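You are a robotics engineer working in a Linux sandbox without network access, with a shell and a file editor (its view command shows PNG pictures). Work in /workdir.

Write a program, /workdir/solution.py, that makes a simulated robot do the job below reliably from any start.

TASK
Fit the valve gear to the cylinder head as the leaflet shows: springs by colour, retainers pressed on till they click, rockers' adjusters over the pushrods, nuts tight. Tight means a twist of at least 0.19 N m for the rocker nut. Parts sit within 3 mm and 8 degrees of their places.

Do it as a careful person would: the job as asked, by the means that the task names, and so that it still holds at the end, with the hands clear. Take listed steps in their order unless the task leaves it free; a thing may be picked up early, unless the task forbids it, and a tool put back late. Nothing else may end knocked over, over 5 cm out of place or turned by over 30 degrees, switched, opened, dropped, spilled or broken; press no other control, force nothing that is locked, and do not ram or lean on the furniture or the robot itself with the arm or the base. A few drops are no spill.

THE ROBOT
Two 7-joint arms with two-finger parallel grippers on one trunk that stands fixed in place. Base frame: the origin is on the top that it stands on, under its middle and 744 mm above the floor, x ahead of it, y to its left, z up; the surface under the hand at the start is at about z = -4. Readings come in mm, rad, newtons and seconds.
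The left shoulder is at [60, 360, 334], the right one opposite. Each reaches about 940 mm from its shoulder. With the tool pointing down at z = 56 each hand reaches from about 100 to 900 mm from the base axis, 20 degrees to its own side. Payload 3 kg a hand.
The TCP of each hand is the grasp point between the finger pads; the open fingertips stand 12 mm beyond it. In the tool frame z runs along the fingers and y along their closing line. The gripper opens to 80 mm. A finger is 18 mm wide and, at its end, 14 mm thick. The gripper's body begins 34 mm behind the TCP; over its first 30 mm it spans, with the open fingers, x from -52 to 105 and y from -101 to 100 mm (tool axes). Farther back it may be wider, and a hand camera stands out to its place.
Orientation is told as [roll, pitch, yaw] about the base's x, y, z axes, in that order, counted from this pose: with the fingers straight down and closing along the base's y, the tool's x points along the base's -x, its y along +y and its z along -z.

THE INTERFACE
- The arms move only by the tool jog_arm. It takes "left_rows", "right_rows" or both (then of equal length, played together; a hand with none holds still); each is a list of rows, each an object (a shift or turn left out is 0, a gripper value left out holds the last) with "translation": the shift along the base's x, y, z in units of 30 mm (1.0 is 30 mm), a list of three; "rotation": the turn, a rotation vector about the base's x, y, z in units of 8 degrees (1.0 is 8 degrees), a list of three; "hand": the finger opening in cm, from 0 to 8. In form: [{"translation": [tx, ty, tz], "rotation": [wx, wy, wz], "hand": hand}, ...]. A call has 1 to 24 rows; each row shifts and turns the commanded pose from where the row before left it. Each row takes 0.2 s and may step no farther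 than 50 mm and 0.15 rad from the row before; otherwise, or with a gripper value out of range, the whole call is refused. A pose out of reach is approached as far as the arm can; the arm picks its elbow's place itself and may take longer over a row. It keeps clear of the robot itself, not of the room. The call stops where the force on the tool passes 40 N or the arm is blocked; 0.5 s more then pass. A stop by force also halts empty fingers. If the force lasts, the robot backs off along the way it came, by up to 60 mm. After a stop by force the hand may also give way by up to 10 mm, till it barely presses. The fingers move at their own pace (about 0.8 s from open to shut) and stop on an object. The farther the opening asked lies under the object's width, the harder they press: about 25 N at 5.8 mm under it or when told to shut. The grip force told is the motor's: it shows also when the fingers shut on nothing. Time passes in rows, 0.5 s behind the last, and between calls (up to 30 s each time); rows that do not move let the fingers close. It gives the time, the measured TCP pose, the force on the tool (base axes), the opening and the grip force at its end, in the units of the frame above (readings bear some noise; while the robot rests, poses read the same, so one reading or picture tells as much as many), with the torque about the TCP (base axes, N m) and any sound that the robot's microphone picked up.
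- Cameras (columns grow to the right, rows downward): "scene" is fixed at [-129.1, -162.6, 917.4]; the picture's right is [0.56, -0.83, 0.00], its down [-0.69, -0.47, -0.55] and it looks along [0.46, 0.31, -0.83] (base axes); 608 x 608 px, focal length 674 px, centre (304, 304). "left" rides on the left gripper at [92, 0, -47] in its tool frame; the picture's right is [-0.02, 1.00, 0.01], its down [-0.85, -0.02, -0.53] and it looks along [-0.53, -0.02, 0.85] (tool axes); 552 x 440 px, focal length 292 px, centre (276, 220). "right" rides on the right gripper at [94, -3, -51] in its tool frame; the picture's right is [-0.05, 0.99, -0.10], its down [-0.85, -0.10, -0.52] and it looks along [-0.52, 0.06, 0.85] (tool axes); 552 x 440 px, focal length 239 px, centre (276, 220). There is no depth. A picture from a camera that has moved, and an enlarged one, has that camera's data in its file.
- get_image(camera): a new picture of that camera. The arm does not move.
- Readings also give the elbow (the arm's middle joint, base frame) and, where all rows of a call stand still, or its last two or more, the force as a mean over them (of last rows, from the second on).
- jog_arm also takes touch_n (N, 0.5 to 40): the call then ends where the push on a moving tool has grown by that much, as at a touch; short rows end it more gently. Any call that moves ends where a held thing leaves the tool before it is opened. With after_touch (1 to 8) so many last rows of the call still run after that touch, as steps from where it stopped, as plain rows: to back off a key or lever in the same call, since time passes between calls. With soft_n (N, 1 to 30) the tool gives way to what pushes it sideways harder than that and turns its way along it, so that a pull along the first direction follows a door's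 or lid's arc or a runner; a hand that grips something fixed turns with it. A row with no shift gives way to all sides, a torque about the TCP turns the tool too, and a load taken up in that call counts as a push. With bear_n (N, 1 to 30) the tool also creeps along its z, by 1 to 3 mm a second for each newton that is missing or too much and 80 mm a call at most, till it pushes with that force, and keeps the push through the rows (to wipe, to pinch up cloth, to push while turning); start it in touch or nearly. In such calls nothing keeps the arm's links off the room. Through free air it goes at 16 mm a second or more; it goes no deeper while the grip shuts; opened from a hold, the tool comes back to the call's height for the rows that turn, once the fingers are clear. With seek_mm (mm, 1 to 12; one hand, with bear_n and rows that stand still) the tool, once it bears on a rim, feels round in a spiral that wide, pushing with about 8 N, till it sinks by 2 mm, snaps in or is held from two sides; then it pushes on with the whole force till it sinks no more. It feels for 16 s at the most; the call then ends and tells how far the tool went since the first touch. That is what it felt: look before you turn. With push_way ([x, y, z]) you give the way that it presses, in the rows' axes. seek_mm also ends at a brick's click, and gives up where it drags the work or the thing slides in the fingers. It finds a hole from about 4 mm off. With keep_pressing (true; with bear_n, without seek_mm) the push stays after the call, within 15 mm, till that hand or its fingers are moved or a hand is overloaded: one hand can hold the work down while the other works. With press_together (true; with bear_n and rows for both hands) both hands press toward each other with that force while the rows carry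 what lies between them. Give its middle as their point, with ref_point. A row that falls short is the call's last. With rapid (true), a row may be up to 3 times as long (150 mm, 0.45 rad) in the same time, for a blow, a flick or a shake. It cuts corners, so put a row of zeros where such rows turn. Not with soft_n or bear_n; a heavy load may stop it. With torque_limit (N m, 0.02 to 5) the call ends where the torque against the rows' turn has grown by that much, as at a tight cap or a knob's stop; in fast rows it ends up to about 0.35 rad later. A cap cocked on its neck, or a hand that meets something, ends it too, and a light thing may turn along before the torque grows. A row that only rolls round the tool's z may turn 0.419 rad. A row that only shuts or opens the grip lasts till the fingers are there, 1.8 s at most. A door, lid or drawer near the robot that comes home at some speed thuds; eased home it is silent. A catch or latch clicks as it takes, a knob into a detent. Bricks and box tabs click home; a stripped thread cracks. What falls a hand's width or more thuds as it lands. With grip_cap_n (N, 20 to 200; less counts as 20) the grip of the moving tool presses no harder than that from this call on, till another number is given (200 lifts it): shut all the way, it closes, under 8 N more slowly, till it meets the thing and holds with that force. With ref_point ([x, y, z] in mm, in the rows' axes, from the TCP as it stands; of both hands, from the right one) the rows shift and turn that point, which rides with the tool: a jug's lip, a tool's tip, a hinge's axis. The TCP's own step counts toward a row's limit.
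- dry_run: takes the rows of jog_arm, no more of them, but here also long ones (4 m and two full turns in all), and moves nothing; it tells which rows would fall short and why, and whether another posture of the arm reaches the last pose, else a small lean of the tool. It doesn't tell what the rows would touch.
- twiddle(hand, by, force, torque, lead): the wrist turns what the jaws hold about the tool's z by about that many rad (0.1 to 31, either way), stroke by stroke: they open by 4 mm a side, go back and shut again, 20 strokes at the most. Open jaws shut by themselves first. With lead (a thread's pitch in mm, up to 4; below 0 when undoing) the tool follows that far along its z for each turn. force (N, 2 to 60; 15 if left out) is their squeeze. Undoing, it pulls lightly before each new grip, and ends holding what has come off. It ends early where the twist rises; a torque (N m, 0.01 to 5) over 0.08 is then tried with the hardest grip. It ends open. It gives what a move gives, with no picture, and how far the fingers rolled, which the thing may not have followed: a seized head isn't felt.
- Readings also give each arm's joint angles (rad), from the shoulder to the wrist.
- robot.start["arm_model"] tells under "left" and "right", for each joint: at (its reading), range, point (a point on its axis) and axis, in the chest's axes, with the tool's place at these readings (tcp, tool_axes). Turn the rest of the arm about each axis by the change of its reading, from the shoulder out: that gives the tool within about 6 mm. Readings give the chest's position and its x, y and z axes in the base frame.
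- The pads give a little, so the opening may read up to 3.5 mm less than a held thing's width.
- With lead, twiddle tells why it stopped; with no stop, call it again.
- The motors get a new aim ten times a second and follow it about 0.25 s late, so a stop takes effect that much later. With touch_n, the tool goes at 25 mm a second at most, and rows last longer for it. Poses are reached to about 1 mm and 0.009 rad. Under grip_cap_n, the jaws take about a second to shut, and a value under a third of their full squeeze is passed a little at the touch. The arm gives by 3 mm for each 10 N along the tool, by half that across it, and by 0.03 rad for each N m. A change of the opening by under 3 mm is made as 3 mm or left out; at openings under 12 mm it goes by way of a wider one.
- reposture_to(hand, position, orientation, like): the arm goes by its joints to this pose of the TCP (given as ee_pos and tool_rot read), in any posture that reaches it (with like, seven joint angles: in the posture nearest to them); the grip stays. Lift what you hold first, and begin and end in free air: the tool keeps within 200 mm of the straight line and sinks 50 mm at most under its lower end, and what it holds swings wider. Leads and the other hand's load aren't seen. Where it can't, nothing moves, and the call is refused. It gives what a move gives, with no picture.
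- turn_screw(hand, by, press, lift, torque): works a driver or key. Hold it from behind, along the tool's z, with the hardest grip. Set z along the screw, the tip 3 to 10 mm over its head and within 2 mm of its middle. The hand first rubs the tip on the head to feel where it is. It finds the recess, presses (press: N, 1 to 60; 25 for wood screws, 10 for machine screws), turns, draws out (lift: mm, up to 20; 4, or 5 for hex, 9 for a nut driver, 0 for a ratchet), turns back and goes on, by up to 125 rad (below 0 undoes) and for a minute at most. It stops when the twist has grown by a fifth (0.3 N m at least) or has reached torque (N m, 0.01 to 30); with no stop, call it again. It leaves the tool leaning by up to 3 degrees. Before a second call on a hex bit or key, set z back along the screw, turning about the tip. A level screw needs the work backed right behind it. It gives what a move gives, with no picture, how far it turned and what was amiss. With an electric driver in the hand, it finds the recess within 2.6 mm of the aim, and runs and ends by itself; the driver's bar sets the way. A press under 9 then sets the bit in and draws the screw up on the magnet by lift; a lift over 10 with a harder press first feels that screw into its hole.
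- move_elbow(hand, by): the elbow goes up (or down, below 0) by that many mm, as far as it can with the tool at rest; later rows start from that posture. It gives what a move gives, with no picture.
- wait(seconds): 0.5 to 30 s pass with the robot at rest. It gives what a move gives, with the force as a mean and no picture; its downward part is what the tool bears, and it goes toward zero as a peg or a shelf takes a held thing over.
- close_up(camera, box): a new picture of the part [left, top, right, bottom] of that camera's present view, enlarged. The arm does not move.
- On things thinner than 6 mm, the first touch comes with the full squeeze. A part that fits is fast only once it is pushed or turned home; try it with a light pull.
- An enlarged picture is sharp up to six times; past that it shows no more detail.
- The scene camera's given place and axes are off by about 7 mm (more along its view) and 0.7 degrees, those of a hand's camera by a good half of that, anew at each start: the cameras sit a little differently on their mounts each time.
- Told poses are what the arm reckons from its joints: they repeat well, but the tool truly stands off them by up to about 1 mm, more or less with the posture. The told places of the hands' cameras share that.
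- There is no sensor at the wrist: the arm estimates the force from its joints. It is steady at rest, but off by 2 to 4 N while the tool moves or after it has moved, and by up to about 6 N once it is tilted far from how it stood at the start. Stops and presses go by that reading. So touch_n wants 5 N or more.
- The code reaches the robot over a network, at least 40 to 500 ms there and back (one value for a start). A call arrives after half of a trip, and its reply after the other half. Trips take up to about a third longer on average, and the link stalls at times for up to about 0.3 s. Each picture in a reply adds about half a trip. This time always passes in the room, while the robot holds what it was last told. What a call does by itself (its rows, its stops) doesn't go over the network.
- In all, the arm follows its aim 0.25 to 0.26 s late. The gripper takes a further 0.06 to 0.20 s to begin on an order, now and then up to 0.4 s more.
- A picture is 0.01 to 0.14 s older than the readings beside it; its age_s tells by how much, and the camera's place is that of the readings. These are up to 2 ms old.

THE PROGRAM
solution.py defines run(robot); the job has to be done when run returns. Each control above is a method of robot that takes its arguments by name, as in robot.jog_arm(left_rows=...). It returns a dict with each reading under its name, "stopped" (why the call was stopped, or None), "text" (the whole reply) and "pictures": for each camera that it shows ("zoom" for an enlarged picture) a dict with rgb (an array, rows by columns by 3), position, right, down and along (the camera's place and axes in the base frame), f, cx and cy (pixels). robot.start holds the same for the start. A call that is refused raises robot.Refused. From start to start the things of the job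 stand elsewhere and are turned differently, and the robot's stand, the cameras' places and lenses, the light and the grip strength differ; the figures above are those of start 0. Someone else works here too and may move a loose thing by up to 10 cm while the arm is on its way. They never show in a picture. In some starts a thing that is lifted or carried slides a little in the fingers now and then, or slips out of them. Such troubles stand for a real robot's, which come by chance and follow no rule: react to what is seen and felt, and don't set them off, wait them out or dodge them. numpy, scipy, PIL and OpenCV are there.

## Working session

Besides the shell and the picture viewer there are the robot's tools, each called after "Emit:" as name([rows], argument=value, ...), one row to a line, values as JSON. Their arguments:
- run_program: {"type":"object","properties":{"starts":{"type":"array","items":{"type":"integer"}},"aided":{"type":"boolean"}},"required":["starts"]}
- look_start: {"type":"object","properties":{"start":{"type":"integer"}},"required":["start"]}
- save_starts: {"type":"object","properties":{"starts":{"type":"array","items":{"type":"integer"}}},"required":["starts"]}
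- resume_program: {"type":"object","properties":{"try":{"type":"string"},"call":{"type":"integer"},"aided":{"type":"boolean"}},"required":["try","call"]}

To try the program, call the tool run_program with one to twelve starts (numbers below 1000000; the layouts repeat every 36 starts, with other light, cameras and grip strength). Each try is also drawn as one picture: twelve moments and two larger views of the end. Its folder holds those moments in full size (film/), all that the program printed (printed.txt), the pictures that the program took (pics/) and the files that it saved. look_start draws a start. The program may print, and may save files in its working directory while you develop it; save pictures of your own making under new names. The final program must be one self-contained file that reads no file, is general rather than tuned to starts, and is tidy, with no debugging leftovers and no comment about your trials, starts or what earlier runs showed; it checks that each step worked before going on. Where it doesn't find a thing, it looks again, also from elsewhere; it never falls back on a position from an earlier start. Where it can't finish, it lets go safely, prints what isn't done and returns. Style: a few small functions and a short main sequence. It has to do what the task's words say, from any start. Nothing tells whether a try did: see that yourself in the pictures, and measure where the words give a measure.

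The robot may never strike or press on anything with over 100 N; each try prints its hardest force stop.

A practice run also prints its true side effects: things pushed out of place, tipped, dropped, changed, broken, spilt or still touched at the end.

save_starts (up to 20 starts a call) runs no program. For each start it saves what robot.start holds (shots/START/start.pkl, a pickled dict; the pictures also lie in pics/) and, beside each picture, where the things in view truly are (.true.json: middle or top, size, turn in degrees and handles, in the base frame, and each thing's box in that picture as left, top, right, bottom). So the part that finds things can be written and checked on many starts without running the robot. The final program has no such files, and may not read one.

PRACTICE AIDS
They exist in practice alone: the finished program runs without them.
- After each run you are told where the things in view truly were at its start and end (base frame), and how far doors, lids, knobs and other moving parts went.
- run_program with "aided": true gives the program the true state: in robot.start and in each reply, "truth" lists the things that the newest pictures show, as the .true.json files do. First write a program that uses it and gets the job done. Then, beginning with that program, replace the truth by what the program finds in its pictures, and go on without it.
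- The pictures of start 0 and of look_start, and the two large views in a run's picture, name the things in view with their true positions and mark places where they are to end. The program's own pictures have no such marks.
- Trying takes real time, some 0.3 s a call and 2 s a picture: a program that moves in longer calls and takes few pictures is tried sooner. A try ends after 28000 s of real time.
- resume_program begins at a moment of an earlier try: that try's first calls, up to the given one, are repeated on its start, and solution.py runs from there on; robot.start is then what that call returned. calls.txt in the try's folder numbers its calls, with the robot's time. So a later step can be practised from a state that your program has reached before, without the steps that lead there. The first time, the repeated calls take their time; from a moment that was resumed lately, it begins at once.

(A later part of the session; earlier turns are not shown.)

```bash
cd /workdir && for s in 37 53; do echo "### $s"; awk '/===== nut 1/,0' runs/037_start$s/log.txt | grep -m1 -B14 -A24 '^top' | cut -c1-260; done
```

```text
### 37
  #975 jog r t=2063.1  [300.0, 209.9, 133.7] [0.002, -0.002, -2.909] F[-1.0, -0.1, -1.9] Tz-0.2 g38.8/0.0
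  #976 jog r t=2064.2 {'touch_n': 12} [299.9, 210.0, 134.6] [0.002, -0.002, -2.918] F[-0.1, 0.3, -1.4] Tz-0.1 g38.8/0.1
  #977 twi r t=2082.3 {'by': 3.8000000000000003, 'lead': 1.2332416321673536, 'torque': 0.12} [300.5, 210.5, 134.1] [0.002, -0.005, 1.477] F[0.1, 0.0, -1.8] Tz-0.22 g39.5/0.1 fingers rolled: 2.775 strokes: 3 stopped: the twist at the wrist rose to the torque as
  #978 jog r t=2083.8  [299.8, 210.4, 156.2] [0.002, -0.005, 1.477] F[-0.3, 1.7, -2.1] Tz-0.22 g39.5/0.0
  #979 jog r t=2084.9  [300.6, 210.7, 162.1] [0.002, -0.003, 1.477] F[-0.4, 0.8, -1.9] Tz-0.28 g39.5/0.1
  #980 jog r t=2088.7  [300.6, 210.4, 162.4] [-0.002, 0.002, -2.916] F[-0.1, 0.1, -1.3] Tz-0.19 g39.5/0.1
  #981 get_image r
     TRUE ([300.0, 211.0, 120.0], 130.0, 0)
confirm nut 1 [ 0.02  0.02 -0.73] [-0.02 -0.01  1.  ] 0.68
  #982 close_up r
NUT (120.0, 130.0)
  #983 jog r t=2091.3  [300.5, 210.5, 162.1] [-0.002, 0.002, -2.92] F[0.2, 0.4, -1.1] Tz-0.07 g12.6/0.1
  #984 jog r t=2092.4  [299.5, 210.0, 150.8] [-0.002, 0.002, -2.918] F[-1.0, 0.4, -2.1] Tz-0.01 g12.6/0.0
  #985 jog r t=2095.2 {'touch_n': 6} [300.3, 210.2, 141.5] [-0.001, 0.002, -2.92] F[-0.9, 0.1, -0.4] Tz0.1 g12.6/0.0 stopped in row 10 (right hand): the force on the tool changed by as much as was asked; the commanded pose now lies on the row's line, as far al
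top [ 0.31  0.2  -0.53]
  #986 jog r t=2096.2  [299.5, 209.9, 144.3] [0.002, -0.005, -2.92] F[-0.4, 0.2, -1.2] Tz-0.14 g12.6/0.1
  #987 jog r t=2099.7  [299.9, 209.7, 141.1] [0.002, 0.0, -2.92] F[-3.9, -7.8, 19.4] Tz0.09 g12.6/0.1
  #988 jog r t=2102.4 {'torque_limit': 0.3} [300.6, 211.3, 141.2] [0.002, 0.002, 3.013] F[0.5, -4.3, 18.2] Tz0.09 g12.9/2.9
  #989 jog r t=2103.9  [299.2, 209.9, 143.5] [0.0, 0.002, 3.009] F[0.5, 0.5, -2.1] Tz-0.21 g12.6/0.0
twist 0.3 0
  #990 close_up r
NUT (120.0, 117.0)
  #991 jog r t=2105.8  [300.7, 210.2, 144.0] [0.002, 0.002, -2.922] F[0.2, -0.4, -0.8] Tz-0.16 g12.6/0.2
  #992 jog r t=2109.3  [300.6, 210.1, 141.2] [0.002, 0.002, -2.924] F[-3.1, -8.3, 20.7] Tz-0.02 g12.6/0.2
  #993 jog r t=2112.8 {'torque_limit': 0.28} [303.2, 211.1, 141.1] [0.0, 0.002, 3.007] F[3.6, -4.4, 17.7] Tz0.04 g12.9/1.1
  #994 jog r t=2114.3  [300.2, 210.0, 143.3] [0.002, 0.0, 3.006] F[0.0, 1.1, -1.4] Tz-0.16 g12.6/0.0
twist 0.28 0
  #995 close_up r
NUT (120.0, 117.0)
  #996 jog r t=2116.2  [300.3, 210.5, 143.9] [-0.004, -0.002, -2.913] F[-0.4, 1.0, -0.5] Tz-0.13 g12.6/0.0
  #997 jog r t=2119.8  [300.0, 209.8, 141.1] [0.0, 0.0, -2.918] F[-3.1, -7.8, 19.4] Tz-0.11 g13.3/3.0
  #998 jog r t=2121.4 {'torque_limit': 0.26} [300.2, 211.4, 141.5] [0.002, 0.0, -3.02] F[0.1, 0.5, -0.3] Tz-0.09 g12.6/0.0 stopped in row 4 (right hand): the torque grew by the amount asked; the commanded pose is now the measured one
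  #999 jog r t=2122.7  [300.4, 211.2, 145.7] [0.002, 0.002, -3.021] F[-0.3, 0.8, 0.3] Tz-0.11 g12.6/0.0
twist 0.26 1
  #1000 close_up r
NUT (120.0, 116.0)
  #1001 jog r t=2124.2  [299.9, 209.3, 144.5] [0.001, 0.002, -2.92] F[-0.1, 0.5, -1.4] Tz-0.09 g12.6/0.1
  #1002 jog r t=2127.7  [300.0, 210.0, 141.1] [0.001, 0.002, -2.922] F[-2.1, -7.4, 18.2] Tz0.1 g12.6/0.2
  #1003 jog r t=2130.4 {'torque_limit': 0.25} [302.1, 210.7, 141.0] [0.002, 0.003, 3.007] F[3.1, -4.3, 17.6] Tz0.04 g12.9/2.3
### 53
  #790 jog r t=1553.9  [298.5, -99.3, 135.4] [0.003, 0.0, -2.836] F[-1.4, 1.4, -1.2] Tz-0.03 g37.4/0.0
  #791 jog r t=1554.9 {'touch_n': 12} [298.6, -99.3, 135.3] [0.005, -0.002, -2.854] F[-1.5, 2.1, -1.0] Tz0.02 g37.4/0.0
  #792 twi r t=1567.1 {'by': 4.2, 'lead': 1.1774337935271706, 'torque': 0.12} [298.6, -99.5, 135.1] [0.003, -0.002, -3.044] F[-1.0, 1.2, 0.9] Tz0.22 g37.4/0.1 fingers rolled: 0.035 strokes: 2 stopped: the twist at the wrist rose to the torque asked for
  #793 jog r t=1568.5  [298.3, -99.6, 157.0] [0.003, -0.002, -3.044] F[-1.5, 1.6, -0.6] Tz-0.04 g37.4/0.0
  #794 jog r t=1569.5  [298.5, -98.9, 162.8] [0.003, -0.002, -3.044] F[-0.5, 1.2, -0.9] Tz-0.04 g37.4/0.1
  #795 jog r t=1570.7  [299.1, -99.5, 162.7] [0.002, -0.002, -2.841] F[0.0, -0.4, 1.6] Tz0.03 g37.4/0.1
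  #796 get_image r
     TRUE ([331.0, -362.0, 20.0], -118.0, 0)
confirm nut 1 [-0.57  0.09 -0.15] [-0.01 -0.    1.  ] 0.68
  #797 close_up r
NUT
  #798 jog r t=1572.9  [299.1, -99.6, 162.6] [0.002, -0.002, -2.845] F[0.0, -0.4, 1.6] Tz0.03 g13.4/0.0
  #799 jog r t=1573.9  [298.3, -100.0, 152.1] [0.003, -0.002, -2.845] F[-1.6, -0.8, 0.9] Tz0.11 g13.4/0.0
  #800 jog r t=1576.3 {'touch_n': 6} [298.4, -99.6, 143.4] [0.002, -0.002, -2.845] F[-2.3, -0.6, 3.7] Tz0.12 g13.4/0.1 stopped in row 8 (right hand): the force on the tool changed by as much as was asked; the commanded pose now lies on the row's line, as far a
top [-0.26 -0.2   0.5 ]
  #801 jog r t=1577.4  [298.3, -99.8, 145.5] [-0.004, 0.004, -2.845] F[-1.3, -1.1, 2.3] Tz0.0 g13.4/0.0
  #802 jog r t=1580.8  [298.4, -99.4, 143.0] [0.0, 0.003, -2.847] F[-7.0, -6.3, 25.1] Tz0.08 g13.7/0.8
  #803 jog r t=1584.6 {'torque_limit': 0.3} [301.2, -98.4, 143.0] [-0.003, 0.003, 3.077] F[0.4, -3.6, 20.8] Tz0.18 g13.9/2.0
  #804 jog r t=1586.0  [298.6, -99.6, 146.8] [-0.004, 0.0, 3.075] F[-0.8, -0.6, 0.4] Tz0.04 g13.4/0.0
twist 0.3 0
  #805 close_up r
NUT
  #806 jog r t=1587.9  [298.8, -99.0, 145.3] [0.005, 0.003, -2.843] F[-1.8, 0.9, 1.8] Tz0.13 g13.4/0.1
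  #807 jog r t=1591.3  [299.0, -98.4, 142.8] [0.002, 0.004, -2.847] F[-5.9, -2.0, 23.3] Tz0.27 g13.2/0.1
  #808 jog r t=1593.9 {'torque_limit': 0.28} [302.0, -98.6, 143.1] [-0.005, 0.003, 3.075] F[2.1, -2.8, 21.3] Tz0.24 g14.1/1.3
  #809 jog r t=1595.3  [298.2, -99.1, 146.3] [-0.006, 0.0, 3.074] F[-0.1, 1.1, 2.0] Tz-0.03 g13.4/0.1
twist 0.28 0
  #810 close_up r
NUT
  #811 jog r t=1597.1  [299.1, -99.0, 146.1] [0.003, 0.003, -2.849] F[-0.7, 0.2, -0.1] Tz0.16 g13.4/0.0
  #812 jog r t=1600.5  [299.5, -98.8, 143.0] [0.0, 0.002, -2.848] F[-5.8, -7.4, 27.5] Tz0.31 g13.2/0.1
  #813 jog r t=1603.1 {'torque_limit': 0.26} [301.6, -97.7, 143.1] [0.002, 0.003, 3.08] F[-1.0, -4.0, 24.6] Tz0.18 g13.7/0.9
  #814 jog r t=1604.5  [298.8, -99.4, 145.2] [0.003, 0.002, 3.08] F[-0.1, 0.8, 1.6] Tz0.05 g13.4/0.1
twist 0.26 0
  #815 close_up r
NUT
  #816 jog r t=1606.3  [298.6, -99.3, 145.8] [0.002, 0.002, -2.847] F[-1.5, -0.3, 1.4] Tz0.24 g13.4/0.1
  #817 jog r t=1609.8  [299.0, -98.9, 143.1] [0.0, 0.0, -2.851] F[-8.2, -8.7, 27.8] Tz0.05 g13.2/0.1
  #818 jog r t=1613.2 {'torque_limit': 0.25} [302.2, -97.8, 143.0] [0.002, 0.002, 3.073] F[1.5, -4.3, 22.6] Tz0.22 g13.7/1.0
```

```bash
cd /workdir && cat src/b_parts.py; grep -n "def tighten" -A28 dev/src_bak3/h_work.py; ls; ls runs | cut -c1-3 | uniq -c | tr '\n' ' '
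```

```text
# ---------------------------------------------------------------- the parts, in nominal mm
# The head's origin is the middle of its deck: x along the studs, y toward the pushrods.
# A part's origin is its middle, z up as it is fitted; a rocker's adjuster lies at +y.

STATIONS = (-78, -26, 26, 78)
SPAN = 32
LABEL_Y = -51.6
DECK = 46
BOARD = 11.5


def head_solids():
    solids = [box(-115.5, 115.5, -57.7, 57.7, -DECK, 0), box(-122.8, 122.8, -52, 64.8, -5.8, -3.3)]
    for x in STATIONS:
        solids += [box(x - 13.5, x + 13.5, -11.8, 11.8, 0, 40), drum(x, 0, 4, 40, 69),
                   box(x - 13.5, x - 10.6, -11.8, 11.8, 40, 43.2), box(x + 10.6, x + 13.5, -11.8, 11.8, 40, 43.2),
                   drum(x, -SPAN, 3.5, 5, 45), lathe(x, -SPAN, (7.6, 0), (7.6, 8.4), (5.8, 11.3)),
                   drum(x, SPAN, 6.5, -0.1, 0.02), box(x - 10.8, x + 10.8, -56.1, -47.2, -0.1, 0.1)]
    return solids


def rocker_solids():
    solids = [box(-10, 10, -12, 12, -9, 9), drum(0, 0, 4.5, -9.02, 9.02),
              lathe(0, -SPAN, (5.4, -2.6), (6.9, -0.6), (6.9, 4.3), (5.4, 6.3)),
              lathe(0, SPAN, (5.1, -2.3), (6.1, -0.8), (6.1, 5.6), (5.1, 7.1)),
              drum(0, SPAN, 5.9, 7.1, 11.1, sides=6), drum(0, SPAN, 2.9, 11.1, 14.3, sides=10)]
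    return solids + [np.vstack([box(-5.7, 5.7, 11.9 * s, 12 * s, -4, 7.5), box(-4.3, 4.3, 29 * s, 29.1 * s, -0.7, 5.6)])
                     for s in (-1, 1)]


SPRING = [drum(0, 0, 11.75, -16.9, 16.9), drum(0, 0, 8.2, -16.92, 16.92)]
SOLIDS = {
    "red spring": SPRING,
    "blue spring": SPRING,
    "retainer": [lathe(0, 0, (11.72, -4.5), (12.25, -4), (12.25, 4), (11.72, 4.5)), drum(0, 0, 5.07, -4.52, 4.52)],
    "pushrod": [lathe(0, 0, (5, -33), (6, -32), (6, 32), (5, 33))],
    "rocker": rocker_solids(),
    "nut": [drum(0, 0, 12.5, -3, 9), drum(0, 0, 8, -9, -3), drum(0, 0, 5, -9.02, 9.02)],
}
# A standing pushrod's sides mirror what is round them, so it is known by its top.
ROD_TOP = lathe(0, 0, (6, 24), (6, 32), (5, 33))
# Per step: the seat's y and z on the head, how far above it the part comes free, and how far it may rest when let go.
STEPS = {"spring": (-SPAN, 17, 46, 2.5), "retainer": (-SPAN, 38.5, 12, 4), "pushrod": (SPAN, 11, 22, 2.5),
         "rocker": (0, 49, 30, 2), "nut": (0, 67, 12, 9.6)}
# How far above an upright part's middle the fingertips hold it.
HOLD = {"red spring": 6, "blue spring": 6, "retainer": -2.5, "pushrod": 18, "rocker": -3, "nut": -0.5}
# The lean from which a part that is let go still comes to stand.
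RIGHTING = {"red spring": 0.42, "blue spring": 0.42, "retainer": 0.8, "pushrod": 0.06, "rocker": 0.65, "nut": 0.45}
# Mean and spread of log red/green, log green/blue and log brightness, against the grey of the deck.
TINTS = {
    "red spring": ((0.72, 0.06, -0.4), (0.2, 0.14, 0.6)),
    "blue spring": ((-0.38, -0.5, -0.4), (0.14, 0.15, 0.6)),
    "retainer": ((-0.04, -0.1, -0.5), (0.05, 0.08, 0.5)),
    "pushrod": ((0.02, 0.06, -0.1), (0.05, 0.08, 0.4)),
    "rocker": ((0.01, 0.04, -0.22), (0.05, 0.08, 0.52)),
    "nut": ((0.17, 0.72, -0.1), (0.1, 0.22, 0.6)),
    "glare": ((-0.03, 0.08, 0.36), (0.05, 0.2, 0.17)),
    "unchanged": ((0, 0, 0), (0.04, 0.07, 0.15)),
    "paper": ((0.0, 0.02, 0.3), (0.06, 0.09, 0.3)),
    "red cloth": ((0.65, 0.12, -0.3), (0.16, 0.1, 0.7)),
    "blue cloth": ((-0.24, -0.33, -0.6), (0.09, 0.11, 0.7)),
    "mat": ((-0.19, 0.1, -0.25), (0.05, 0.07, 0.5)),
}


def part_shapes(scale):
    shapes = {kind: Shape([scale * solid for solid in solids], 1.5) for kind, solids in SOLIDS.items()}
    return shapes | {"rod top": Shape([scale * ROD_TOP], 1.0, floor=24.2 * scale)}


290:def tighten(bench, arm, seat):
291-    """The pads slip on the nut's side before it is tight, so the fingertips finish it, pressed on its top."""
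292-    run_down(bench, arm, seat)
293-    twists = []
294-    while len(twists) < 3 or np.mean(twists[-3:]) < 0.22:
295-        if len(twists) > 7 or abs(touch_top(bench, arm, seat)) > 2.5:
296-            raise Trouble("the nut did not come tight")
297-        force = min((24.5 if len(twists) < 4 else 28) / bench.scale, 30)
298-        arm.jog([arm.aim] * 4, bear_n=force)
299-        twists.append(arm.bear(force, [arm.aim @ turned(z=-0.05 * n) for n in range(1, 8)], 22))
300-    log('twists', np.array(twists))  # dev
301-
302-
303-def secure(bench, arm, seat):
304-    """Checks that the part is on its seat, and fastens it if it needs that."""
305-    if not is_seen_home(bench, arm, seat) or seat.step == "retainer":
306-        check_by_touch(bench, arm, seat)
307-    if seat.step == "retainer":
308-        click_home(bench, arm, seat)
309-    if seat.step == "nut":
310-        tighten(bench, arm, seat)
311-    bench.record(bench.fitted + [seat])
312-
313-
314-# ---------------------------------------------------------------- the job
315-
316-def advance(bench, seat):
317-    """Takes the next step toward filling the seat. Tells whether it is filled."""
318-    arm = bench.active
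dev
pics
runs
shots
solution.py
src
start0
view
      1 004       1 005       1 006       1 007       1 008       6 009      12 010      12 011       6 012       1 013       1 014       3 015       1 016       1 017       1 018       1 019       1 020       1 021       1 022       1 023       4 024       3 025       6 026       6 027      12 028      10 029      10 030       4 031       1 032       1 033       4 034       4 035       1 036       4 037 
```

```bash
cd /workdir && grep -l -i "twiddle\| twi " runs/*/calls.txt | tr '\n' ' '; echo; grep -h "twiddle" runs/0[012]*/calls.txt | head -3 | cut -c1-200; grep -H " twi" runs/*/log.txt | grep -v "'torque': 0.12" | sed 's/\/log.txt//; s/runs\///' | sed -E 's/\[[^]]*\] \[[^]]*\] F\[[^]]*\]//' | cut -c1-250 | head -50
```

```text
runs/008_start0/calls.txt runs/013_start0/calls.txt runs/014_start0/calls.txt runs/019_start0/calls.txt runs/022_start0/calls.txt runs/023_start0/calls.txt runs/025_start36/calls.txt runs/025_start38/calls.txt runs/025_start39/calls.txt runs/031_start36/calls.txt runs/034_start44/calls.txt runs/034_start48/calls.txt runs/035_start39/calls.txt runs/035_start46/calls.txt runs/035_start49/calls.txt runs/035_start69/calls.txt runs/037_start37/calls.txt runs/037_start53/calls.txt 
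67 140.9 s twiddle
69 169.5 s twiddle
71 198.1 s twiddle
019_start0:  #76 twi r t=303.8 {'by': 3, 'lead': 1.25, 'torque': 0.22, 'force': 60}  Tz0.01 g35.0/0.2 stops so far: 1, the hardest at 68 N fingers rolled: 0.017 strokes: 2 stopped: the twist at the wrist rose to the torque asked for
019_start0:  #78 twi r t=325.8 {'by': 3, 'lead': 0.1, 'torque': 0.22}  Tz-0.04 g35.3/0.1 stops so far: 1, the hardest at 68 N fingers rolled: 1.065 strokes: 4 stopped: the twist at the wrist rose to the torque asked for
022_start0:  #573 twi r t=895.1 {'by': 3, 'torque': 0.05}  Tz-0.07 g35.0/0.1 fingers rolled: 1.065 strokes: 3 stopped: the twist at the wrist rose to the torque asked for
022_start0:TW 0.05 30.0 the twist at the wrist rose to the torque asked for 1.065 3
022_start0:  #583 twi r t=919.2 {'by': 3, 'torque': 0.1}  Tz0.14 g36.1/0.1 fingers rolled: 0.733 strokes: 2 stopped: the twist at the wrist rose to the torque asked for
022_start0:TW 0.1 23.0 the twist at the wrist rose to the torque asked for 0.733 2
022_start0:  #593 twi r t=944.5 {'by': 3, 'torque': 0.1}  Tz0.04 g36.1/0.0 fingers rolled: 0.733 strokes: 2 stopped: the twist at the wrist rose to the torque asked for
022_start0:TW 0.1 21.0 the twist at the wrist rose to the torque asked for 0.733 2
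022_start0:  #603 twi r t=970.0 {'by': 3, 'torque': 0.14}  Tz0.01 g35.3/0.0 fingers rolled: 0.733 strokes: 2 stopped: the twist at the wrist rose to the torque asked for
022_start0:TW 0.14 17.0 the twist at the wrist rose to the torque asked for 0.733 2
022_start0:  #613 twi r t=996.0 {'by': 3, 'torque': 0.14}  Tz0.07 g35.0/0.0 fingers rolled: 0.733 strokes: 2 stopped: the twist at the wrist rose to the torque asked for
022_start0:TW 0.14 21.0 the twist at the wrist rose to the torque asked for 0.733 2
022_start0:  #623 twi r t=1022.5 {'by': 3, 'torque': 0.17}  Tz0.06 g35.3/0.1 fingers rolled: 0.855 strokes: 2 stopped: the twist at the wrist rose to the torque asked for
022_start0:TW 0.17 17.0 the twist at the wrist rose to the torque asked for 0.855 2
022_start0:  #633 twi r t=1043.4 {'by': 3, 'torque': 0.17}  Tz0.12 g35.3/0.0 fingers rolled: 3.002 strokes: 2
022_start0:  #643 twi r t=1064.5 {'by': 3, 'torque': 0.2}  Tz0.14 g35.3/0.1 fingers rolled: 3.002 strokes: 2
022_start0:  #653 twi r t=1085.7 {'by': 3, 'torque': 0.2}  Tz0.05 g35.3/0.0 fingers rolled: 3.002 strokes: 2
```

```bash
cd /workdir; grep -h "^TW\|^twist\|^SIDE\|^TOP" runs/02[23]_start0/log.txt | cut -c1-200 | head -70; grep -H "^twists" runs/03[145]*/log.txt | sed 's/\/log.txt//; s/runs\///' | tr '\n' ' '
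```

```text
TW 0.05 30.0 the twist at the wrist rose to the torque asked for 1.065 3
TW back 80.0
TW 0.1 23.0 the twist at the wrist rose to the torque asked for 0.733 2
TW back 80.0
TW 0.1 21.0 the twist at the wrist rose to the torque asked for 0.733 2
TW back 72.0
TW 0.14 17.0 the twist at the wrist rose to the torque asked for 0.733 2
TW back 76.0
TW 0.14 21.0 the twist at the wrist rose to the torque asked for 0.733 2
TW back 73.0
TW 0.17 17.0 the twist at the wrist rose to the torque asked for 0.855 2
TW back 76.0
TW 0.17 16.0 None 3.002 2
TW back 77.0
TW 0.2 15.0 None 3.002 2
TW back 78.0
TW 0.2 16.0 None 3.002 2
TW back 77.0
TOP 15
TOP 20
TOP 20
TOP 25
TOP 25
TOP 28
031_start36:twists [0.28 0.   0.18 0.2  0.3 ] 031_start36:twists [0.32 0.2  0.33] 031_start36:twists [0.13 0.2  0.27 0.35] 034_start44:twists [0.14 0.31 0.07 0.02 0.21 0.11 0.43] 034_start44:twists [0.07 0.1  0.03 0.03 0.27 0.25 0.24] 034_start44:twists [0.34 0.24 0.19] 034_start44:twists [0.32 0.17 0.13 0.23 0.28 0.14 0.21 0.37] 034_start48:twists [0.16 0.3  0.11 0.32] 034_start48:twists [0.15 0.25 0.22 0.24] 034_start48:twists [0.19 0.3  0.26] 034_start48:twists [0.35 0.21 0.37] 
```

```bash
cd /workdir && grep -n "def bear" -A12 dev/src_bak3/e_arm.py; for r in 031_start36 034_start44 034_start48 035_start39 035_start46 035_start49 035_start69; do echo "## $r $(grep -o 'hardest at [0-9]* N' runs/$r/log.txt | uniq | tr '\n' ' ')"; done; awk '/===== nut 1/,0' runs/034_start44/log.txt | grep -m1 -A26 '^top' | sed 's/stopped in row \([0-9]*\) ([a-z ]*):/STOP\1/' | cut -c1-170; grep -A9 "^TOP" runs/023_start0/log.txt | grep -v get_image | cut -c1-150 | head -60
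```

```text
168:    def bear(self, force, poses, lift, **how):
169-        """Presses along the tool through the poses, then eases off. Gives the twist that it ended with."""
170-        self.jog(poses, bear_n=force, **how)
171-        twist = self.reply[self.side + "_torque"][2]
172-        self.jog([shifted(z=lift) @ self.aim])
173-        self.aim = self.pose
174-        return twist - self.reply[self.side + "_torque"][2]
175-
176-    def roll(self, angle):
177-        self.jog([self.aim @ turned(z=a) for a in np.linspace(0, angle, int(abs(angle) / 0.38) + 2)[1:]])
178-
179-    def twiddle(self, by, lead):
180-        """Turns a nut between the fingers. Tells whether it has run home."""
## 031_start36 hardest at 59 N 
## 034_start44 hardest at 40 N hardest at 44 N hardest at 55 N hardest at 64 N hardest at 77 N 
## 034_start48 hardest at 46 N hardest at 64 N hardest at 65 N 
## 035_start39 hardest at 43 N 
## 035_start46 hardest at 40 N hardest at 49 N 
## 035_start49 hardest at 47 N 
## 035_start69 hardest at 41 N hardest at 50 N 
top [ 0.55 -0.13  0.19]
  #820 jog l t=1388.0 {'bear_n': np.float64(22.98058286400408)} [300.8, 123.0, 153.4] [0.0, -0.002, -0.072] F[-5.8, 4.4, 21.5] Tz-0.07 g13.5/0.1
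  #821 jog l t=1389.9 {'bear_n': np.float64(22.98058286400408)} [300.3, 122.2, 153.4] [0.0, -0.002, -0.414] F[-5.2, 1.8, 20.5] Tz0.03 g13.5/0.0
  #822 jog l t=1390.7  [300.1, 122.8, 167.9] [0.001, 0.0, -0.421] F[0.2, -0.4, -0.7] Tz-0.11 g13.5/0.0
  #823 jog l t=1391.8  [300.8, 123.6, 162.7] [0.002, 0.002, -0.063] F[-0.6, -1.3, 0.0] Tz-0.08 g13.5/0.1
  #824 jog l t=1394.2 {'touch_n': 6} [300.8, 123.4, 153.6] [0.002, 0.002, -0.066] F[0.0, -0.1, 0.6] Tz-0.06 g13.5/0.1 STOP9 the force on the tool changed by as much as wa
top [0.55 0.27 0.19]
  #825 jog l t=1395.5 {'bear_n': np.float64(22.98058286400408)} [300.9, 123.1, 153.3] [0.0, 0.0, -0.066] F[-6.5, 5.6, 21.6] Tz0.0 g13.0/0.1
  #826 jog l t=1397.5 {'bear_n': np.float64(22.98058286400408)} [300.7, 122.4, 153.5] [0.0, -0.002, -0.41] F[-6.2, 2.1, 22.6] Tz0.14 g13.5/0.0
  #827 jog l t=1398.2  [300.1, 123.0, 167.1] [0.0, 0.0, -0.415] F[0.0, -1.6, -0.2] Tz-0.17 g13.5/0.1
  #828 jog l t=1399.4  [301.4, 123.3, 162.6] [0.0, 0.002, -0.061] F[0.0, -0.4, 0.3] Tz-0.05 g13.5/0.1
  #829 jog l t=1401.7 {'touch_n': 6} [301.4, 123.1, 153.6] [0.0, 0.002, -0.065] F[-1.1, -0.8, 0.6] Tz-0.09 g13.5/0.0 STOP9 the force on the tool changed by as much as was
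top [ 1.15 -0.03  0.19]
  #830 jog l t=1403.0 {'bear_n': np.float64(22.98058286400408)} [301.5, 122.9, 153.3] [0.0, 0.0, -0.065] F[-6.8, 2.4, 24.0] Tz-0.08 g13.5/0.2
  #831 jog l t=1404.0 {'bear_n': np.float64(22.98058286400408)} [301.5, 122.9, 153.9] [0.0, 0.0, -0.098] F[0.4, -1.5, 1.3] Tz-0.05 g13.5/0.0 stops so far: 1, the hardest 
  #832 jog l t=1404.8  [301.1, 122.8, 175.8] [0.0, -0.002, -0.099] F[0.0, -1.8, -1.1] Tz-0.12 g13.5/0.1 stops so far: 1, the hardest at 40 N
  #833 jog l t=1405.5  [300.7, 123.8, 162.4] [0.0, 0.0, -0.066] F[-0.1, -1.1, 2.0] Tz-0.06 g13.5/0.0 stops so far: 1, the hardest at 40 N
  #834 jog l t=1407.9 {'touch_n': 6} [300.7, 123.3, 153.5] [0.0, 0.0, -0.066] F[-0.1, -0.8, 0.9] Tz-0.08 g13.5/0.0 stops so far: 1, the hardest at 40 N STOP9 the force on
top [0.45 0.17 0.09]
  #835 jog l t=1409.3 {'bear_n': np.float64(22.98058286400408)} [300.7, 123.1, 153.3] [0.0, 0.0, -0.066] F[-6.9, 5.0, 25.1] Tz-0.12 g13.5/0.2 stops so far: 1, the hardest
  #836 jog l t=1410.4 {'bear_n': np.float64(22.98058286400408)} [300.7, 122.5, 153.6] [0.0, 0.0, -0.126] F[-1.5, -1.1, 3.9] Tz-0.01 g13.5/0.1 stops so far: 2, the hardest
  #837 jog l t=1411.1  [300.7, 122.7, 175.0] [0.0, -0.002, -0.126] F[-0.4, -1.1, 0.1] Tz-0.03 g13.5/0.1 stops so far: 2, the hardest at 40 N
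  #838 jog l t=1411.9  [300.4, 123.0, 163.0] [0.0, 0.0, -0.07] F[-0.2, -0.8, 0.2] Tz-0.05 g13.5/0.0 stops so far: 2, the hardest at 40 N
  #839 jog l t=1414.2 {'touch_n': 6} [300.6, 123.2, 153.5] [0.002, 0.002, -0.07] F[0.0, -0.6, 0.4] Tz-0.06 g13.5/0.1 stops so far: 2, the hardest at 40 N STOP9 the force 
top [0.35 0.07 0.09]
  #840 jog l t=1415.1 {'bear_n': np.float64(26.26352327314752)} [300.7, 123.0, 153.6] [0.002, 0.002, -0.07] F[-0.2, 0.2, 0.0] Tz-0.09 g13.5/0.0 stops so far: 3, the harde
  #841 jog l t=1417.0 {'bear_n': np.float64(26.26352327314752)} [300.9, 121.5, 153.4] [0.0, 0.0, -0.417] F[-9.5, 2.0, 26.7] Tz0.01 g13.2/0.0 stops so far: 3, the hardest 
TOP 15
  #6 jog r t=309.3  [298.2, 125.8, 145.0] [0.0, -0.002, 1.996] F[-0.5, 1.1, -0.4] Tz-0.08 g13.3/0.0
  #7 jog r t=310.3  [298.1, 125.6, 137.5] [0.0, -0.002, 2.002] F[0.4, 1.7, 0.5] Tz-0.03 g13.3/0.0
  #8 jog r t=311.9 {'touch_n': 6} [298.1, 125.9, 133.9] [0.0, -0.002, 2.002] F[-0.5, 1.6, 0.2] Tz0.03 g13.3/0.0 stopped in row 3 (right hand): the for
  #9 jog r t=313.5 {'bear_n': 15} [298.1, 125.9, 133.6] [0.0, -0.002, 2.002] F[-3.2, -3.8, 14.1] Tz0.02 g13.7/0.0
  #10 jog r t=315.7 {'bear_n': 15} [299.5, 125.1, 133.7] [0.0, 0.0, 1.658] F[-0.8, -5.3, 14.2] Tz0.19 g13.3/0.0
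     NUT [([303.0, 198.0, 61.0], -93.0, 0, [7.0, 115.0]), ([298.0, 126.0, 113.0], 13.0, 0, [104.0, 121.0])]
  #12 jog r t=317.2  [298.2, 125.8, 142.7] [0.0, 0.0, 1.655] F[-0.3, 0.3, -0.8] Tz-0.02 g13.3/0.1
TOP 20
  #13 jog r t=318.7  [298.4, 125.4, 145.5] [-0.002, 0.0, 2.0] F[0.3, 1.3, -1.2] Tz-0.09 g13.3/0.0
  #14 jog r t=319.7  [298.1, 125.4, 138.7] [0.0, 0.0, 1.997] F[0.0, 1.4, -0.6] Tz0.09 g13.3/0.0
  #15 jog r t=321.3 {'touch_n': 6} [298.3, 125.5, 133.8] [0.0, 0.0, 1.997] F[-0.4, 0.6, 1.1] Tz0.08 g13.3/0.0 stopped in row 3 (right hand): the force
  #16 jog r t=322.9 {'bear_n': 20} [298.5, 125.7, 133.6] [-0.002, -0.002, 1.997] F[-1.8, -5.5, 20.4] Tz0.11 g14.1/1.3
  #17 jog r t=325.1 {'bear_n': 20} [299.7, 125.5, 133.9] [0.0, -0.002, 1.651] F[1.2, -5.2, 18.8] Tz0.13 g12.9/0.0
     NUT [([303.0, 198.0, 61.0], -93.0, 0, [7.0, 115.0]), ([298.0, 126.0, 112.0], 9.0, 0, [104.0, 121.0])]
  #19 jog r t=326.6  [297.6, 125.1, 140.3] [0.002, 0.0, 1.649] F[0.1, 0.4, -1.2] Tz-0.04 g13.3/0.0
TOP 20
  #20 jog r t=328.0  [298.8, 125.6, 145.2] [0.0, 0.0, 2.002] F[0.1, 0.9, -1.0] Tz-0.03 g13.3/0.0
  #21 jog r t=329.0  [298.3, 125.8, 137.8] [0.002, 0.0, 1.998] F[0.1, 1.3, -0.3] Tz0.13 g13.3/0.1
  #22 jog r t=330.6 {'touch_n': 6} [298.7, 126.2, 133.9] [0.002, 0.0, 1.998] F[-0.6, 1.0, 0.1] Tz0.06 g13.3/0.1 stopped in row 3 (right hand): the for
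  #23 jog r t=332.2 {'bear_n': 20} [298.9, 126.4, 133.7] [0.0, -0.002, 1.998] F[-1.7, -5.0, 19.3] Tz0.07 g13.3/0.0
  #24 jog r t=334.5 {'bear_n': 20} [300.5, 125.4, 133.6] [0.0, 0.0, 1.649] F[2.0, -8.7, 20.5] Tz0.24 g12.9/0.0
     NUT [([303.0, 198.0, 61.0], -93.0, 0, [7.0, 115.0]), ([298.0, 126.0, 112.0], 7.0, 0, [104.0, 121.0])]
  #26 jog r t=336.1  [298.2, 125.6, 140.9] [0.0, -0.001, 1.648] F[0.4, 0.5, -1.4] Tz-0.05 g13.3/0.1
TOP 25
  #27 jog r t=337.5  [298.6, 125.6, 145.1] [-0.002, 0.0, 2.002] F[0.0, 0.9, -1.4] Tz0.09 g13.3/0.1
  #28 jog r t=338.5  [298.4, 125.8, 138.0] [-0.002, 0.0, 1.999] F[-0.3, 2.0, 0.5] Tz0.3 g13.3/0.0
  #29 jog r t=340.3 {'touch_n': 6} [298.8, 126.1, 133.7] [-0.002, 0.0, 1.999] F[0.6, 2.2, 1.1] Tz0.27 g13.3/0.1 stopped in row 3 (right hand): the for
  #30 jog r t=341.9 {'bear_n': 25} [299.2, 126.3, 133.4] [0.0, -0.002, 1.999] F[-1.7, -6.1, 25.2] Tz0.32 g14.1/2.3
  #31 jog r t=344.1 {'bear_n': 25} [300.4, 125.0, 133.5] [0.0, -0.002, 1.656] F[0.8, -9.6, 23.7] Tz0.3 g12.9/0.2
     NUT [([303.0, 199.0, 61.0], -93.0, 0, [7.0, 115.0]), ([298.0, 126.0, 112.0], 5.0, 0, [104.0, 121.0])]
  #33 jog r t=345.6  [298.1, 125.3, 138.7] [0.0, 0.0, 1.652] F[0.3, 0.9, -1.1] Tz0.04 g13.3/0.0
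TOP 25
  #34 jog r t=347.0  [298.1, 126.5, 145.3] [-0.003, 0.0, 1.999] F[-0.2, 0.9, -1.1] Tz-0.01 g13.3/0.1
  #35 jog r t=348.0  [297.9, 125.3, 138.1] [-0.004, 0.0, 1.995] F[0.3, 1.4, 0.0] Tz0.12 g13.3/0.1
  #36 jog r t=349.7 {'touch_n': 6} [298.6, 125.8, 133.9] [0.003, 0.0, 2.002] F[0.0, 0.7, 1.1] Tz0.18 g13.3/0.0 stopped in row 3 (right hand): the forc
  #37 jog r t=351.3 {'bear_n': 25} [299.2, 126.3, 133.6] [0.0, 0.0, 2.002] F[-2.7, -7.7, 24.6] Tz0.15 g12.5/0.1
  #38 jog r t=353.5 {'bear_n': 25} [301.5, 126.7, 133.4] [0.002, -0.002, 1.654] F[2.6, -6.5, 25.1] Tz0.21 g12.9/0.1
     NUT [([303.0, 199.0, 61.0], -93.0, 0, [7.0, 115.0]), ([298.0, 126.0, 112.0], 5.0, 0, [104.0, 121.0])]
  #40 jog r t=355.1  [297.9, 126.0, 137.4] [0.004, -0.002, 1.653] F[-0.1, 1.2, -2.0] Tz0.08 g13.3/0.1
TOP 28
  #41 jog r t=356.5  [298.3, 125.5, 145.0] [0.001, -0.002, 1.998] F[0.5, 1.8, -1.3] Tz0.06 g13.3/0.1
  #42 jog r t=357.5  [298.2, 125.2, 137.8] [0.003, -0.002, 1.995] F[-0.6, 0.9, -0.5] Tz0.24 g13.3/0.0
  #43 jog r t=359.1 {'touch_n': 6} [298.2, 125.9, 133.9] [0.0, 0.007, 2.003] F[-0.2, 1.0, 1.2] Tz0.18 g13.3/0.0 stopped in row 3 (right hand): the for
  #44 jog r t=360.7 {'bear_n': 28} [298.5, 126.1, 133.5] [0.0, 0.002, 2.004] F[-5.2, -9.9, 27.2] Tz0.22 g13.3/0.0
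  #45 jog r t=363.0 {'bear_n': 28} [300.2, 125.1, 133.6] [0.002, 0.0, 1.658] F[-2.8, -11.5, 26.6] Tz0.45 g14.1/1.1
     NUT [([304.0, 199.0, 61.0], -93.0, 0, [7.0, 115.0]), ([298.0, 127.0, 112.0], 3.0, 0, [104.0, 121.0])]
  #47 jog r t=364.7  [298.4, 125.5, 136.6] [-0.002, 0.007, 1.649] F[0.3, 0.1, -0.5] Tz0.15 g13.3/0.1
Traceback (most recent call last):
```

```bash
cd /workdir && awk '/===== retainer 4/,0' runs/037_start50/log.txt | grep -v " rep \|^   [a-z]" | sed 's/stopped in row \([0-9]*\) ([a-z ]*):/STOP\1/' | cut -c1-190 | grep -v "jog . t=.*g0.0/\|get_image" | head -48; grep -n "retainer \[20" runs/037_start50/log.txt | head; cat src/d_find.py
```

```text
===== retainer 4 call 466 t 882.1
  #467 jog r t=884.1  [262.5, 119.5, 159.5] [0.0, -0.003, 0.073] F[1.5, -0.9, 0.8] Tz0.04 g12.8/0.0
  #468 jog r t=885.2  [262.4, 119.9, 202.7] [0.0, -0.003, 0.073] F[-0.5, -1.0, 0.4] Tz0.08 g12.8/0.0
ranked 37.0
PICK retainer 4 right [206.02 248.02  10.5 ] lean 0.8 hand z [0.15 0.04 0.99] gap 31 held [  4.47   0.   -18.96] 0.92
  #469 jog r t=887.4  [262.5, 120.1, 202.5] [0.0, -0.003, 0.073] F[-0.5, -1.0, 0.6] Tz0.08 g31.8/0.0
  #470 jog r t=888.9  [204.2, 248.0, 203.3] [0.0, 0.007, 0.235] F[0.8, -2.6, 0.7] Tz0.11 g31.8/0.0
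  #472 dry_run r every row is in reach
  #473 jog r t=891.4  [204.1, 247.5, 202.9] [0.004, 0.15, 0.235] F[1.6, -2.3, 1.2] Tz0.14 g31.8/0.0
     TRUE ([283.0, 219.0, 93.0], 81.0, 0)
recheck retainer [206.02 248.02  10.5 ] [206.6  247.83  12.04] 0.78 0.77
settled [206.55 247.93  11.59] 0.8 0.75
  #475 jog r t=898.9 {'touch_n': 12} [205.6, 247.9, 63.3] [0.004, 0.149, 0.235] F[0.0, -0.2, 0.2] Tz-0.05 g31.8/0.0
     TRUE ([283.0, 219.0, 93.0], 81.0, 0)
near [206.48 248.02  12.44] 0.8 0.69 0.68 q [ 1.02  0.68  0.31  1.85 -0.1   0.71  1.11]
grounded [206.48 248.02  12.44]
  #477 jog r t=900.1  [204.9, 247.8, 56.4] [0.004, 0.148, 0.227] F[0.0, -0.8, 1.7] Tz0.14 g31.8/0.0
  #478 jog r t=902.2 {'touch_n': 7} [204.9, 247.3, 37.2] [0.004, 0.148, 0.227] F[1.0, -1.0, 1.7] Tz0.06 g31.8/0.1
  #479 jog r t=903.7 {'touch_n': 6} [205.3, 247.7, 32.2] [0.004, 0.148, 0.227] F[1.8, -1.6, 1.9] Tz0.18 g31.8/0.1
gap 0.0 20.0 19.5 [0.38 0.53 1.11]
  #481 jog r t=906.2  [205.3, 247.9, 32.1] [-0.006, 0.147, 0.227] F[1.3, -0.9, 1.3] Tz0.13 g32.0/0.1
PRINT Trying again, as the grip missed.
  #482 jog r t=908.1  [205.4, 247.8, 82.4] [-0.004, 0.147, 0.225] F[1.1, -1.0, -0.7] Tz0.1 g32.0/0.0
  #483 jog r t=909.8  [205.0, 247.7, 203.1] [0.003, 0.005, 0.223] F[1.1, -0.6, 1.0] Tz0.1 g32.0/0.2
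     TRUE ([283.0, 219.0, 93.0], 81.0, 0)
found retainer [200.67 250.28  10.6 ] 0.66
ranked inf
PRINT Trying again, as no free way was found.
     TRUE ([283.0, 219.0, 93.0], 81.0, 0)
head [298.4  138.7   56.06] -1.7638 0.68
found nut [270.18 -42.73  20.04] 0.74
found nut [ 201.03 -185.57   19.75] 0.74
found nut [194.46 -56.27  20.39] 0.74
found rocker [ 302.65 -104.3    20.27] 0.71
found rocker [ 427.71 -167.33    9.08] 0.76
found rocker [ 222.19 -249.79    8.33] 0.74
found rocker [183.93  10.53  20.  ] 0.73
found retainer [202.6  249.38   9.06] 0.78
found pushrod [447.82 362.78  47.85] 0.66
found pushrod [453.04 410.84  47.97] 0.65
found pushrod [458.2  458.98  47.69] 0.65
found pushrod [442.89 314.76  48.04] 0.61
found nut [ 148.77 -235.8    11.86] 0.59
stock ['red spring', 'blue spring', 'blue spring', 'red spring'] 
ranked 46.9
PICK retainer 4 right [202.6  249.38   9.06] lean 0.57 hand z [0.15 0.03 0.99] gap 33 held [  3.62   0.   -17.69] 0.69
  #524 jog r t=987.7  [290.2, -709.9, 300.0] [-0.004, -0.003, -0.201] F[0.5, -1.1, 0.6] Tz0.06 g33.0/0.1
  #528 jog r t=1000.8  [218.4, 73.7, 219.8] [0.0, 0.001, 0.435] F[0.1, -0.6, 2.4] Tz0.32 g33.0/0.2
86:found retainer [206.02 248.02  10.5 ] 0.77
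107:   retainer [206.02 248.02  10.5 ] lean 0.80 merit 0.77 
784:recheck retainer [206.02 248.02  10.5 ] [206.6  247.83  12.04] 0.78 0.77
802:found retainer [200.67 250.28  10.6 ] 0.66
853:found retainer [202.6  249.38   9.06] 0.78
867:   retainer [202.6  249.38   9.06] lean 0.57 merit 0.78 
# ---------------------------------------------------------------- finding loose parts

class Part:
    def __init__(self, kind, pose, merit=0.0, views=()):
        self.kind, self.pose, self.merit, self.views = kind, pose, merit, list(views)

    @property
    def place(self):
        return self.pose[:3, 3]

    @property
    def lean(self):
        """How far the part is from standing the way it is fitted."""
        up = self.pose[2, 2] if self.kind in ("rocker", "nut") else abs(self.pose[2, 2])
        return np.arccos(np.clip(up, -1, 1))


def peaks(score, count, floor=0.0):
    rows, cols = np.nonzero((score >= cv2.dilate(score, np.ones((9, 9)))) & (score > floor))
    return np.c_[cols, rows][np.argsort(-score[rows, cols])[:count]]


def spots(image, size):
    return cv2.GaussianBlur(image, (0, 0), size) - cv2.GaussianBlur(image, (0, 0), 2 * size)


def silhouette(view, shape, pose, margin=0):
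    """A mask of the shape as the view has it, and the pixel of the mask's corner."""
    corners = [view.pixels(apply(pose, solid)) for solid in shape.solids]
    low, high = (np.clip(f(np.vstack(corners), axis=0), -200, 800).astype(int) for f in (np.min, np.max))
    mask = np.zeros((high - low + 2 * margin + 2)[::-1], np.uint8)
    for pixels in corners:
        cv2.fillConvexPoly(mask, cv2.convexHull(np.int32((pixels - low + margin) * 8)), 1, shift=3)
    return mask, low - margin


def attitudes(kind):
    """The ways in which a loose part can lie."""
    lying = turned(x=np.pi / 2)
    if kind == "rocker":
        return [turned(z=a) @ turned(y=roll) for a in np.arange(16) * np.pi / 16 for roll in (0, np.pi / 2)]
    return [np.eye(4)] + [turned(z=a) @ lying for a in np.arange(16) * np.pi / (8 if kind == "nut" else 16)]


def covering_poses(view, like, shape, poses):
    """Each pose shifted to where the shape best covers a patch of colour, and the contrast there."""
    padded = cv2.copyMakeBorder(like, 300, 500, 300, 400, cv2.BORDER_CONSTANT, value=0.3)
    for pose in poses:
        slack = int(10 * view.focal / distance(view.pose, pose))
        mask, corner = silhouette(view, shape, pose, 5)
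        rim = cv2.dilate(mask, np.ones((9, 9))) - mask
        (left, top), (rows, cols) = corner + 300 - slack, np.add(mask.shape, 2 * slack)
        score = cv2.matchTemplate(padded[top:top + rows, left:left + cols],
                                  np.float32(mask / max(mask.sum(), 1) - rim / max(rim.sum(), 1)), cv2.TM_CCORR)
        _, best, _, at = cv2.minMaxLoc(score)
        place = view.on_level([view.pixels(pose[:3, 3]) + at - slack], pose[2, 3])[0]
        yield best, frame(place - pose[:3, 3]) @ pose


def part_guesses(view, kind, shape, ground):
    """Rough poses of parts of one kind, each with its contrast."""
    like = view.semblance(kind)
    size = view.focal / (view.pose[2, 3] - ground)
    patches = spots(like * view.clear(), 5 * size)
    resting = [(attitude, ground - apply(attitude, shape.corners)[:, 2].min()) for attitude in attitudes(kind)]
    for seed in peaks(patches, 25, 0.08):
        if in_work_area(view.on_level([seed], ground + 20)[0]):
            poses = [frame(view.on_level([seed], z)[0]) @ attitude for attitude, z in resting]
            first, *others = covering_poses(view, like, shape, poses)
            yield from (found for found in (first, max(others, key=lambda f: f[0])) if found[0] > 0.33)
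            if kind == "pushrod":
                half = shape.corners[:, 2].max()
                yield 3 * patches[seed[1], seed[0]], frame(view.on_level([seed], ground + 4 + 2 * half)[0] - half * UP)


def in_work_area(place):
    from_foot = np.abs(place[:2]) - (60, 357)
    on_robot = norm(from_foot) < 110 or (abs(from_foot) < (102, 95)).all() or norm(place[:2]) < 85
    return 30 < place[0] < 700 and abs(place[1]) < 740 and not on_robot


def colour_share(kind, points, views):
    """How much of what the views show at these points has the kind's colour."""
    shares = [likeness(view.colours(view.pixels(points)), kind)[view.shows(points)] for view in views]
    return np.concatenate(shares + [[0.0]]).mean()


def contrast(kind, shape, pose, view):
    """How much more the part's silhouette has its colour than the rim round it."""
    mask, corner = silhouette(view, shape, pose, 6)
    rim = cv2.dilate(mask, np.ones((11, 11))) - cv2.dilate(mask, np.ones((3, 3)))
    shares = []
    for area in (mask, rim):
        pixels = np.argwhere(area)[::3, ::-1] + corner
        pixels = pixels[(pixels >= 0).all(1) & (pixels < view.rgb.shape[1::-1]).all(1)]
        pixels = pixels[view.unhanded[pixels[:, 1], pixels[:, 0]] > 0]
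        shares.append(view.semblance(kind, (pixels[:, 1], pixels[:, 0])).sum() / (len(pixels) + 1))
    return shares[0] - shares[1]


def fit_part(kind, shapes, pose, views, sway=0.12):
    """The part near a pose, with a merit from its edges and its colour."""
    shape, sway = (shapes["rod top"], 0) if kind == "pushrod" and pose[2, 2] > 0.95 else (shapes[kind], sway)
    views = sorted(views, key=lambda view: distance(view.pose, pose))
    views = list(itertools.islice((view for view in views if view.shows(apply(pose, shape.points[::9])).mean() > 0.3), 4))
    if not views:
        return Part(kind, pose)
    reaches = np.geomspace(max(4, 5 * views[0].focal / distance(views[0].pose, pose)), 1.7, 6)
    pose, support = fit(shape, pose, views, [3, 3, 3, sway, sway, 0.1 * (kind == "rocker")], reaches)
    merit = support * np.clip(0.4 + 1.3 * np.mean([contrast(kind, shape, pose, view) for view in views]), 0, 1)
    if kind == "rocker":
        locknut = shape.solids[4] * (0.7, 1, 1)
        merit += 0.3 * np.subtract(*[colour_share("nut", apply(pose, locknut * (1, end, 1)), views) for end in (1, -1)])
    return Part(kind, pose, merit, views)


def lookalikes(kind):
    """Rounds of turns after which a part looks much the same."""
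    if kind == "rocker":
        rolls = [turned(z=end) @ turned(y=roll) for end in (0, np.pi) for roll in np.arange(8) * np.pi / 4]
        return [rolls, [turned(x=pitch) for pitch in (-0.25, 0, 0.25)], rolls[:8]]
    leans = [turned(0.7 * np.cos(a), 0.7 * np.sin(a)) for a in np.arange(6) * np.pi / 3]
    return [[]] if kind == "pushrod" else [leans, [turned(x=np.pi)]]


def settle(part, shapes, views):
    """The best of the poses that the part might be mistaken for."""
    def best(poses):
        return max([part] + [fit_part(part.kind, shapes, pose, views) for pose in poses], key=lambda rival: rival.merit)

    if part.merit < 0.5:
        part = best(shifted(x, y) @ part.pose for x, y in ((6, 0), (-6, 0), (0, 6), (0, -6)))
    if part.kind not in ("rocker", "pushrod"):
        part = best(frame(part.place + z * UP) for z in (-10, -4, 2))
        part = best(frame(part.place) @ attitude for attitude in attitudes(part.kind)[1::2] if part.merit < 0.5)
    for turns in lookalikes(part.kind):
        part = best(part.pose @ turn for turn in turns)
        part = best(shifted(z=z) @ part.pose for z in (-5, 5))
    if part.kind != "rocker" and part.lean < 0.35:
        part = fit_part(part.kind, shapes, frame(part.place), views, sway=0)
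    return part


def head_guesses(view):
    """Poses of the head from rows of four evenly spaced bores or labels."""
    level = 52
    r, g, b = np.log(view.rgb + 25).transpose(2, 0, 1)
    size = 4 * view.focal / (view.pose[2, 3] - level)
    for score, y in ((-spots(r + g + b, size), SPAN), (spots(r + b - 2 * g, size) + abs(spots(r - b, size)), LABEL_Y)):
        points = view.on_level(peaks(score, 40), level)
            scale = norm(b - a) / np.ptp(STATIONS)
            if 0.85 < scale < 1.15 and all(norm(points - a - t * (b - a), axis=1).min() < 4 for t in (1 / 3, 2 / 3)):
                yield frame((a + b) / 2, np.arctan2(*(b - a)[1::-1]) * UP, scale) @ shifted(y=-y)


def calibrate(shape, poses, views, spread, reaches):
    """Fits a camera's mount along with a shape's place, yaw and size. Gives support, mount and the first pose."""
    def placed(pose, x):
        return pose @ frame(x[6:9], x[9] * UP, 1 + x[10])

    def sighting(pose, view):
        return shape, view, lambda x: view.pose @ inv(view.pose @ frame(x[:3], x[3:6])) @ placed(pose, x)

    best, support = adjust([sighting(pose, view) for pose, view in zip(poses, views)], spread, reaches)
    return support, frame(best[:3], best[3:6]), placed(poses[0], best)


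def large_patches(view, kind):
    patch = cv2.morphologyEx(np.uint8(likeness(view.rgb, kind) > 0.4) * view.clear(), cv2.MORPH_CLOSE, np.ones((7, 7)))
    mask = np.zeros_like(patch)
    for line in cv2.findContours(patch, cv2.RETR_EXTERNAL, cv2.CHAIN_APPROX_SIMPLE)[0]:
        if cv2.contourArea(line) > 1500:
            cv2.fillPoly(mask, [cv2.convexHull(line) if kind == "paper" else line], 1)
    return mask


def bulk(views, kind, table, height):
    """Points on the outside of what the views' large patches of one colour may be, sloping away from the robot."""
    axes = np.arange(150, 720, 10), np.arange(-780, 780, 10), table + np.arange(10, height, 10)
    grid = np.stack(np.meshgrid(*axes, indexing="ij"), -1)
    votes = np.zeros((2, *grid.shape[:3]))
    for view in views:
        pixels = np.float32(view.pixels(grid)).reshape(len(grid), -1, 2)
        mask, clear = large_patches(view, kind), cv2.erode(view.clear(), np.ones((21, 21)), borderValue=0)
        votes += [cv2.remap(m * clear, pixels, None, cv2.INTER_NEAREST).reshape(grid.shape[:3]) for m in (mask, 1 - mask)]
    full = np.logical_and.accumulate(votes[1] <= 0.3 * votes[0], axis=2)
    foot = cv2.morphologyEx(np.uint8(full[..., 0] & (votes[0, ..., 0] > 0)), cv2.MORPH_OPEN, np.ones((3, 3)))
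    full &= grid[..., 2] - table < 19 * (np.cumsum(foot, 0) * foot)[..., None]
    return grid[full & ~ndimage.binary_erosion(full)]
```

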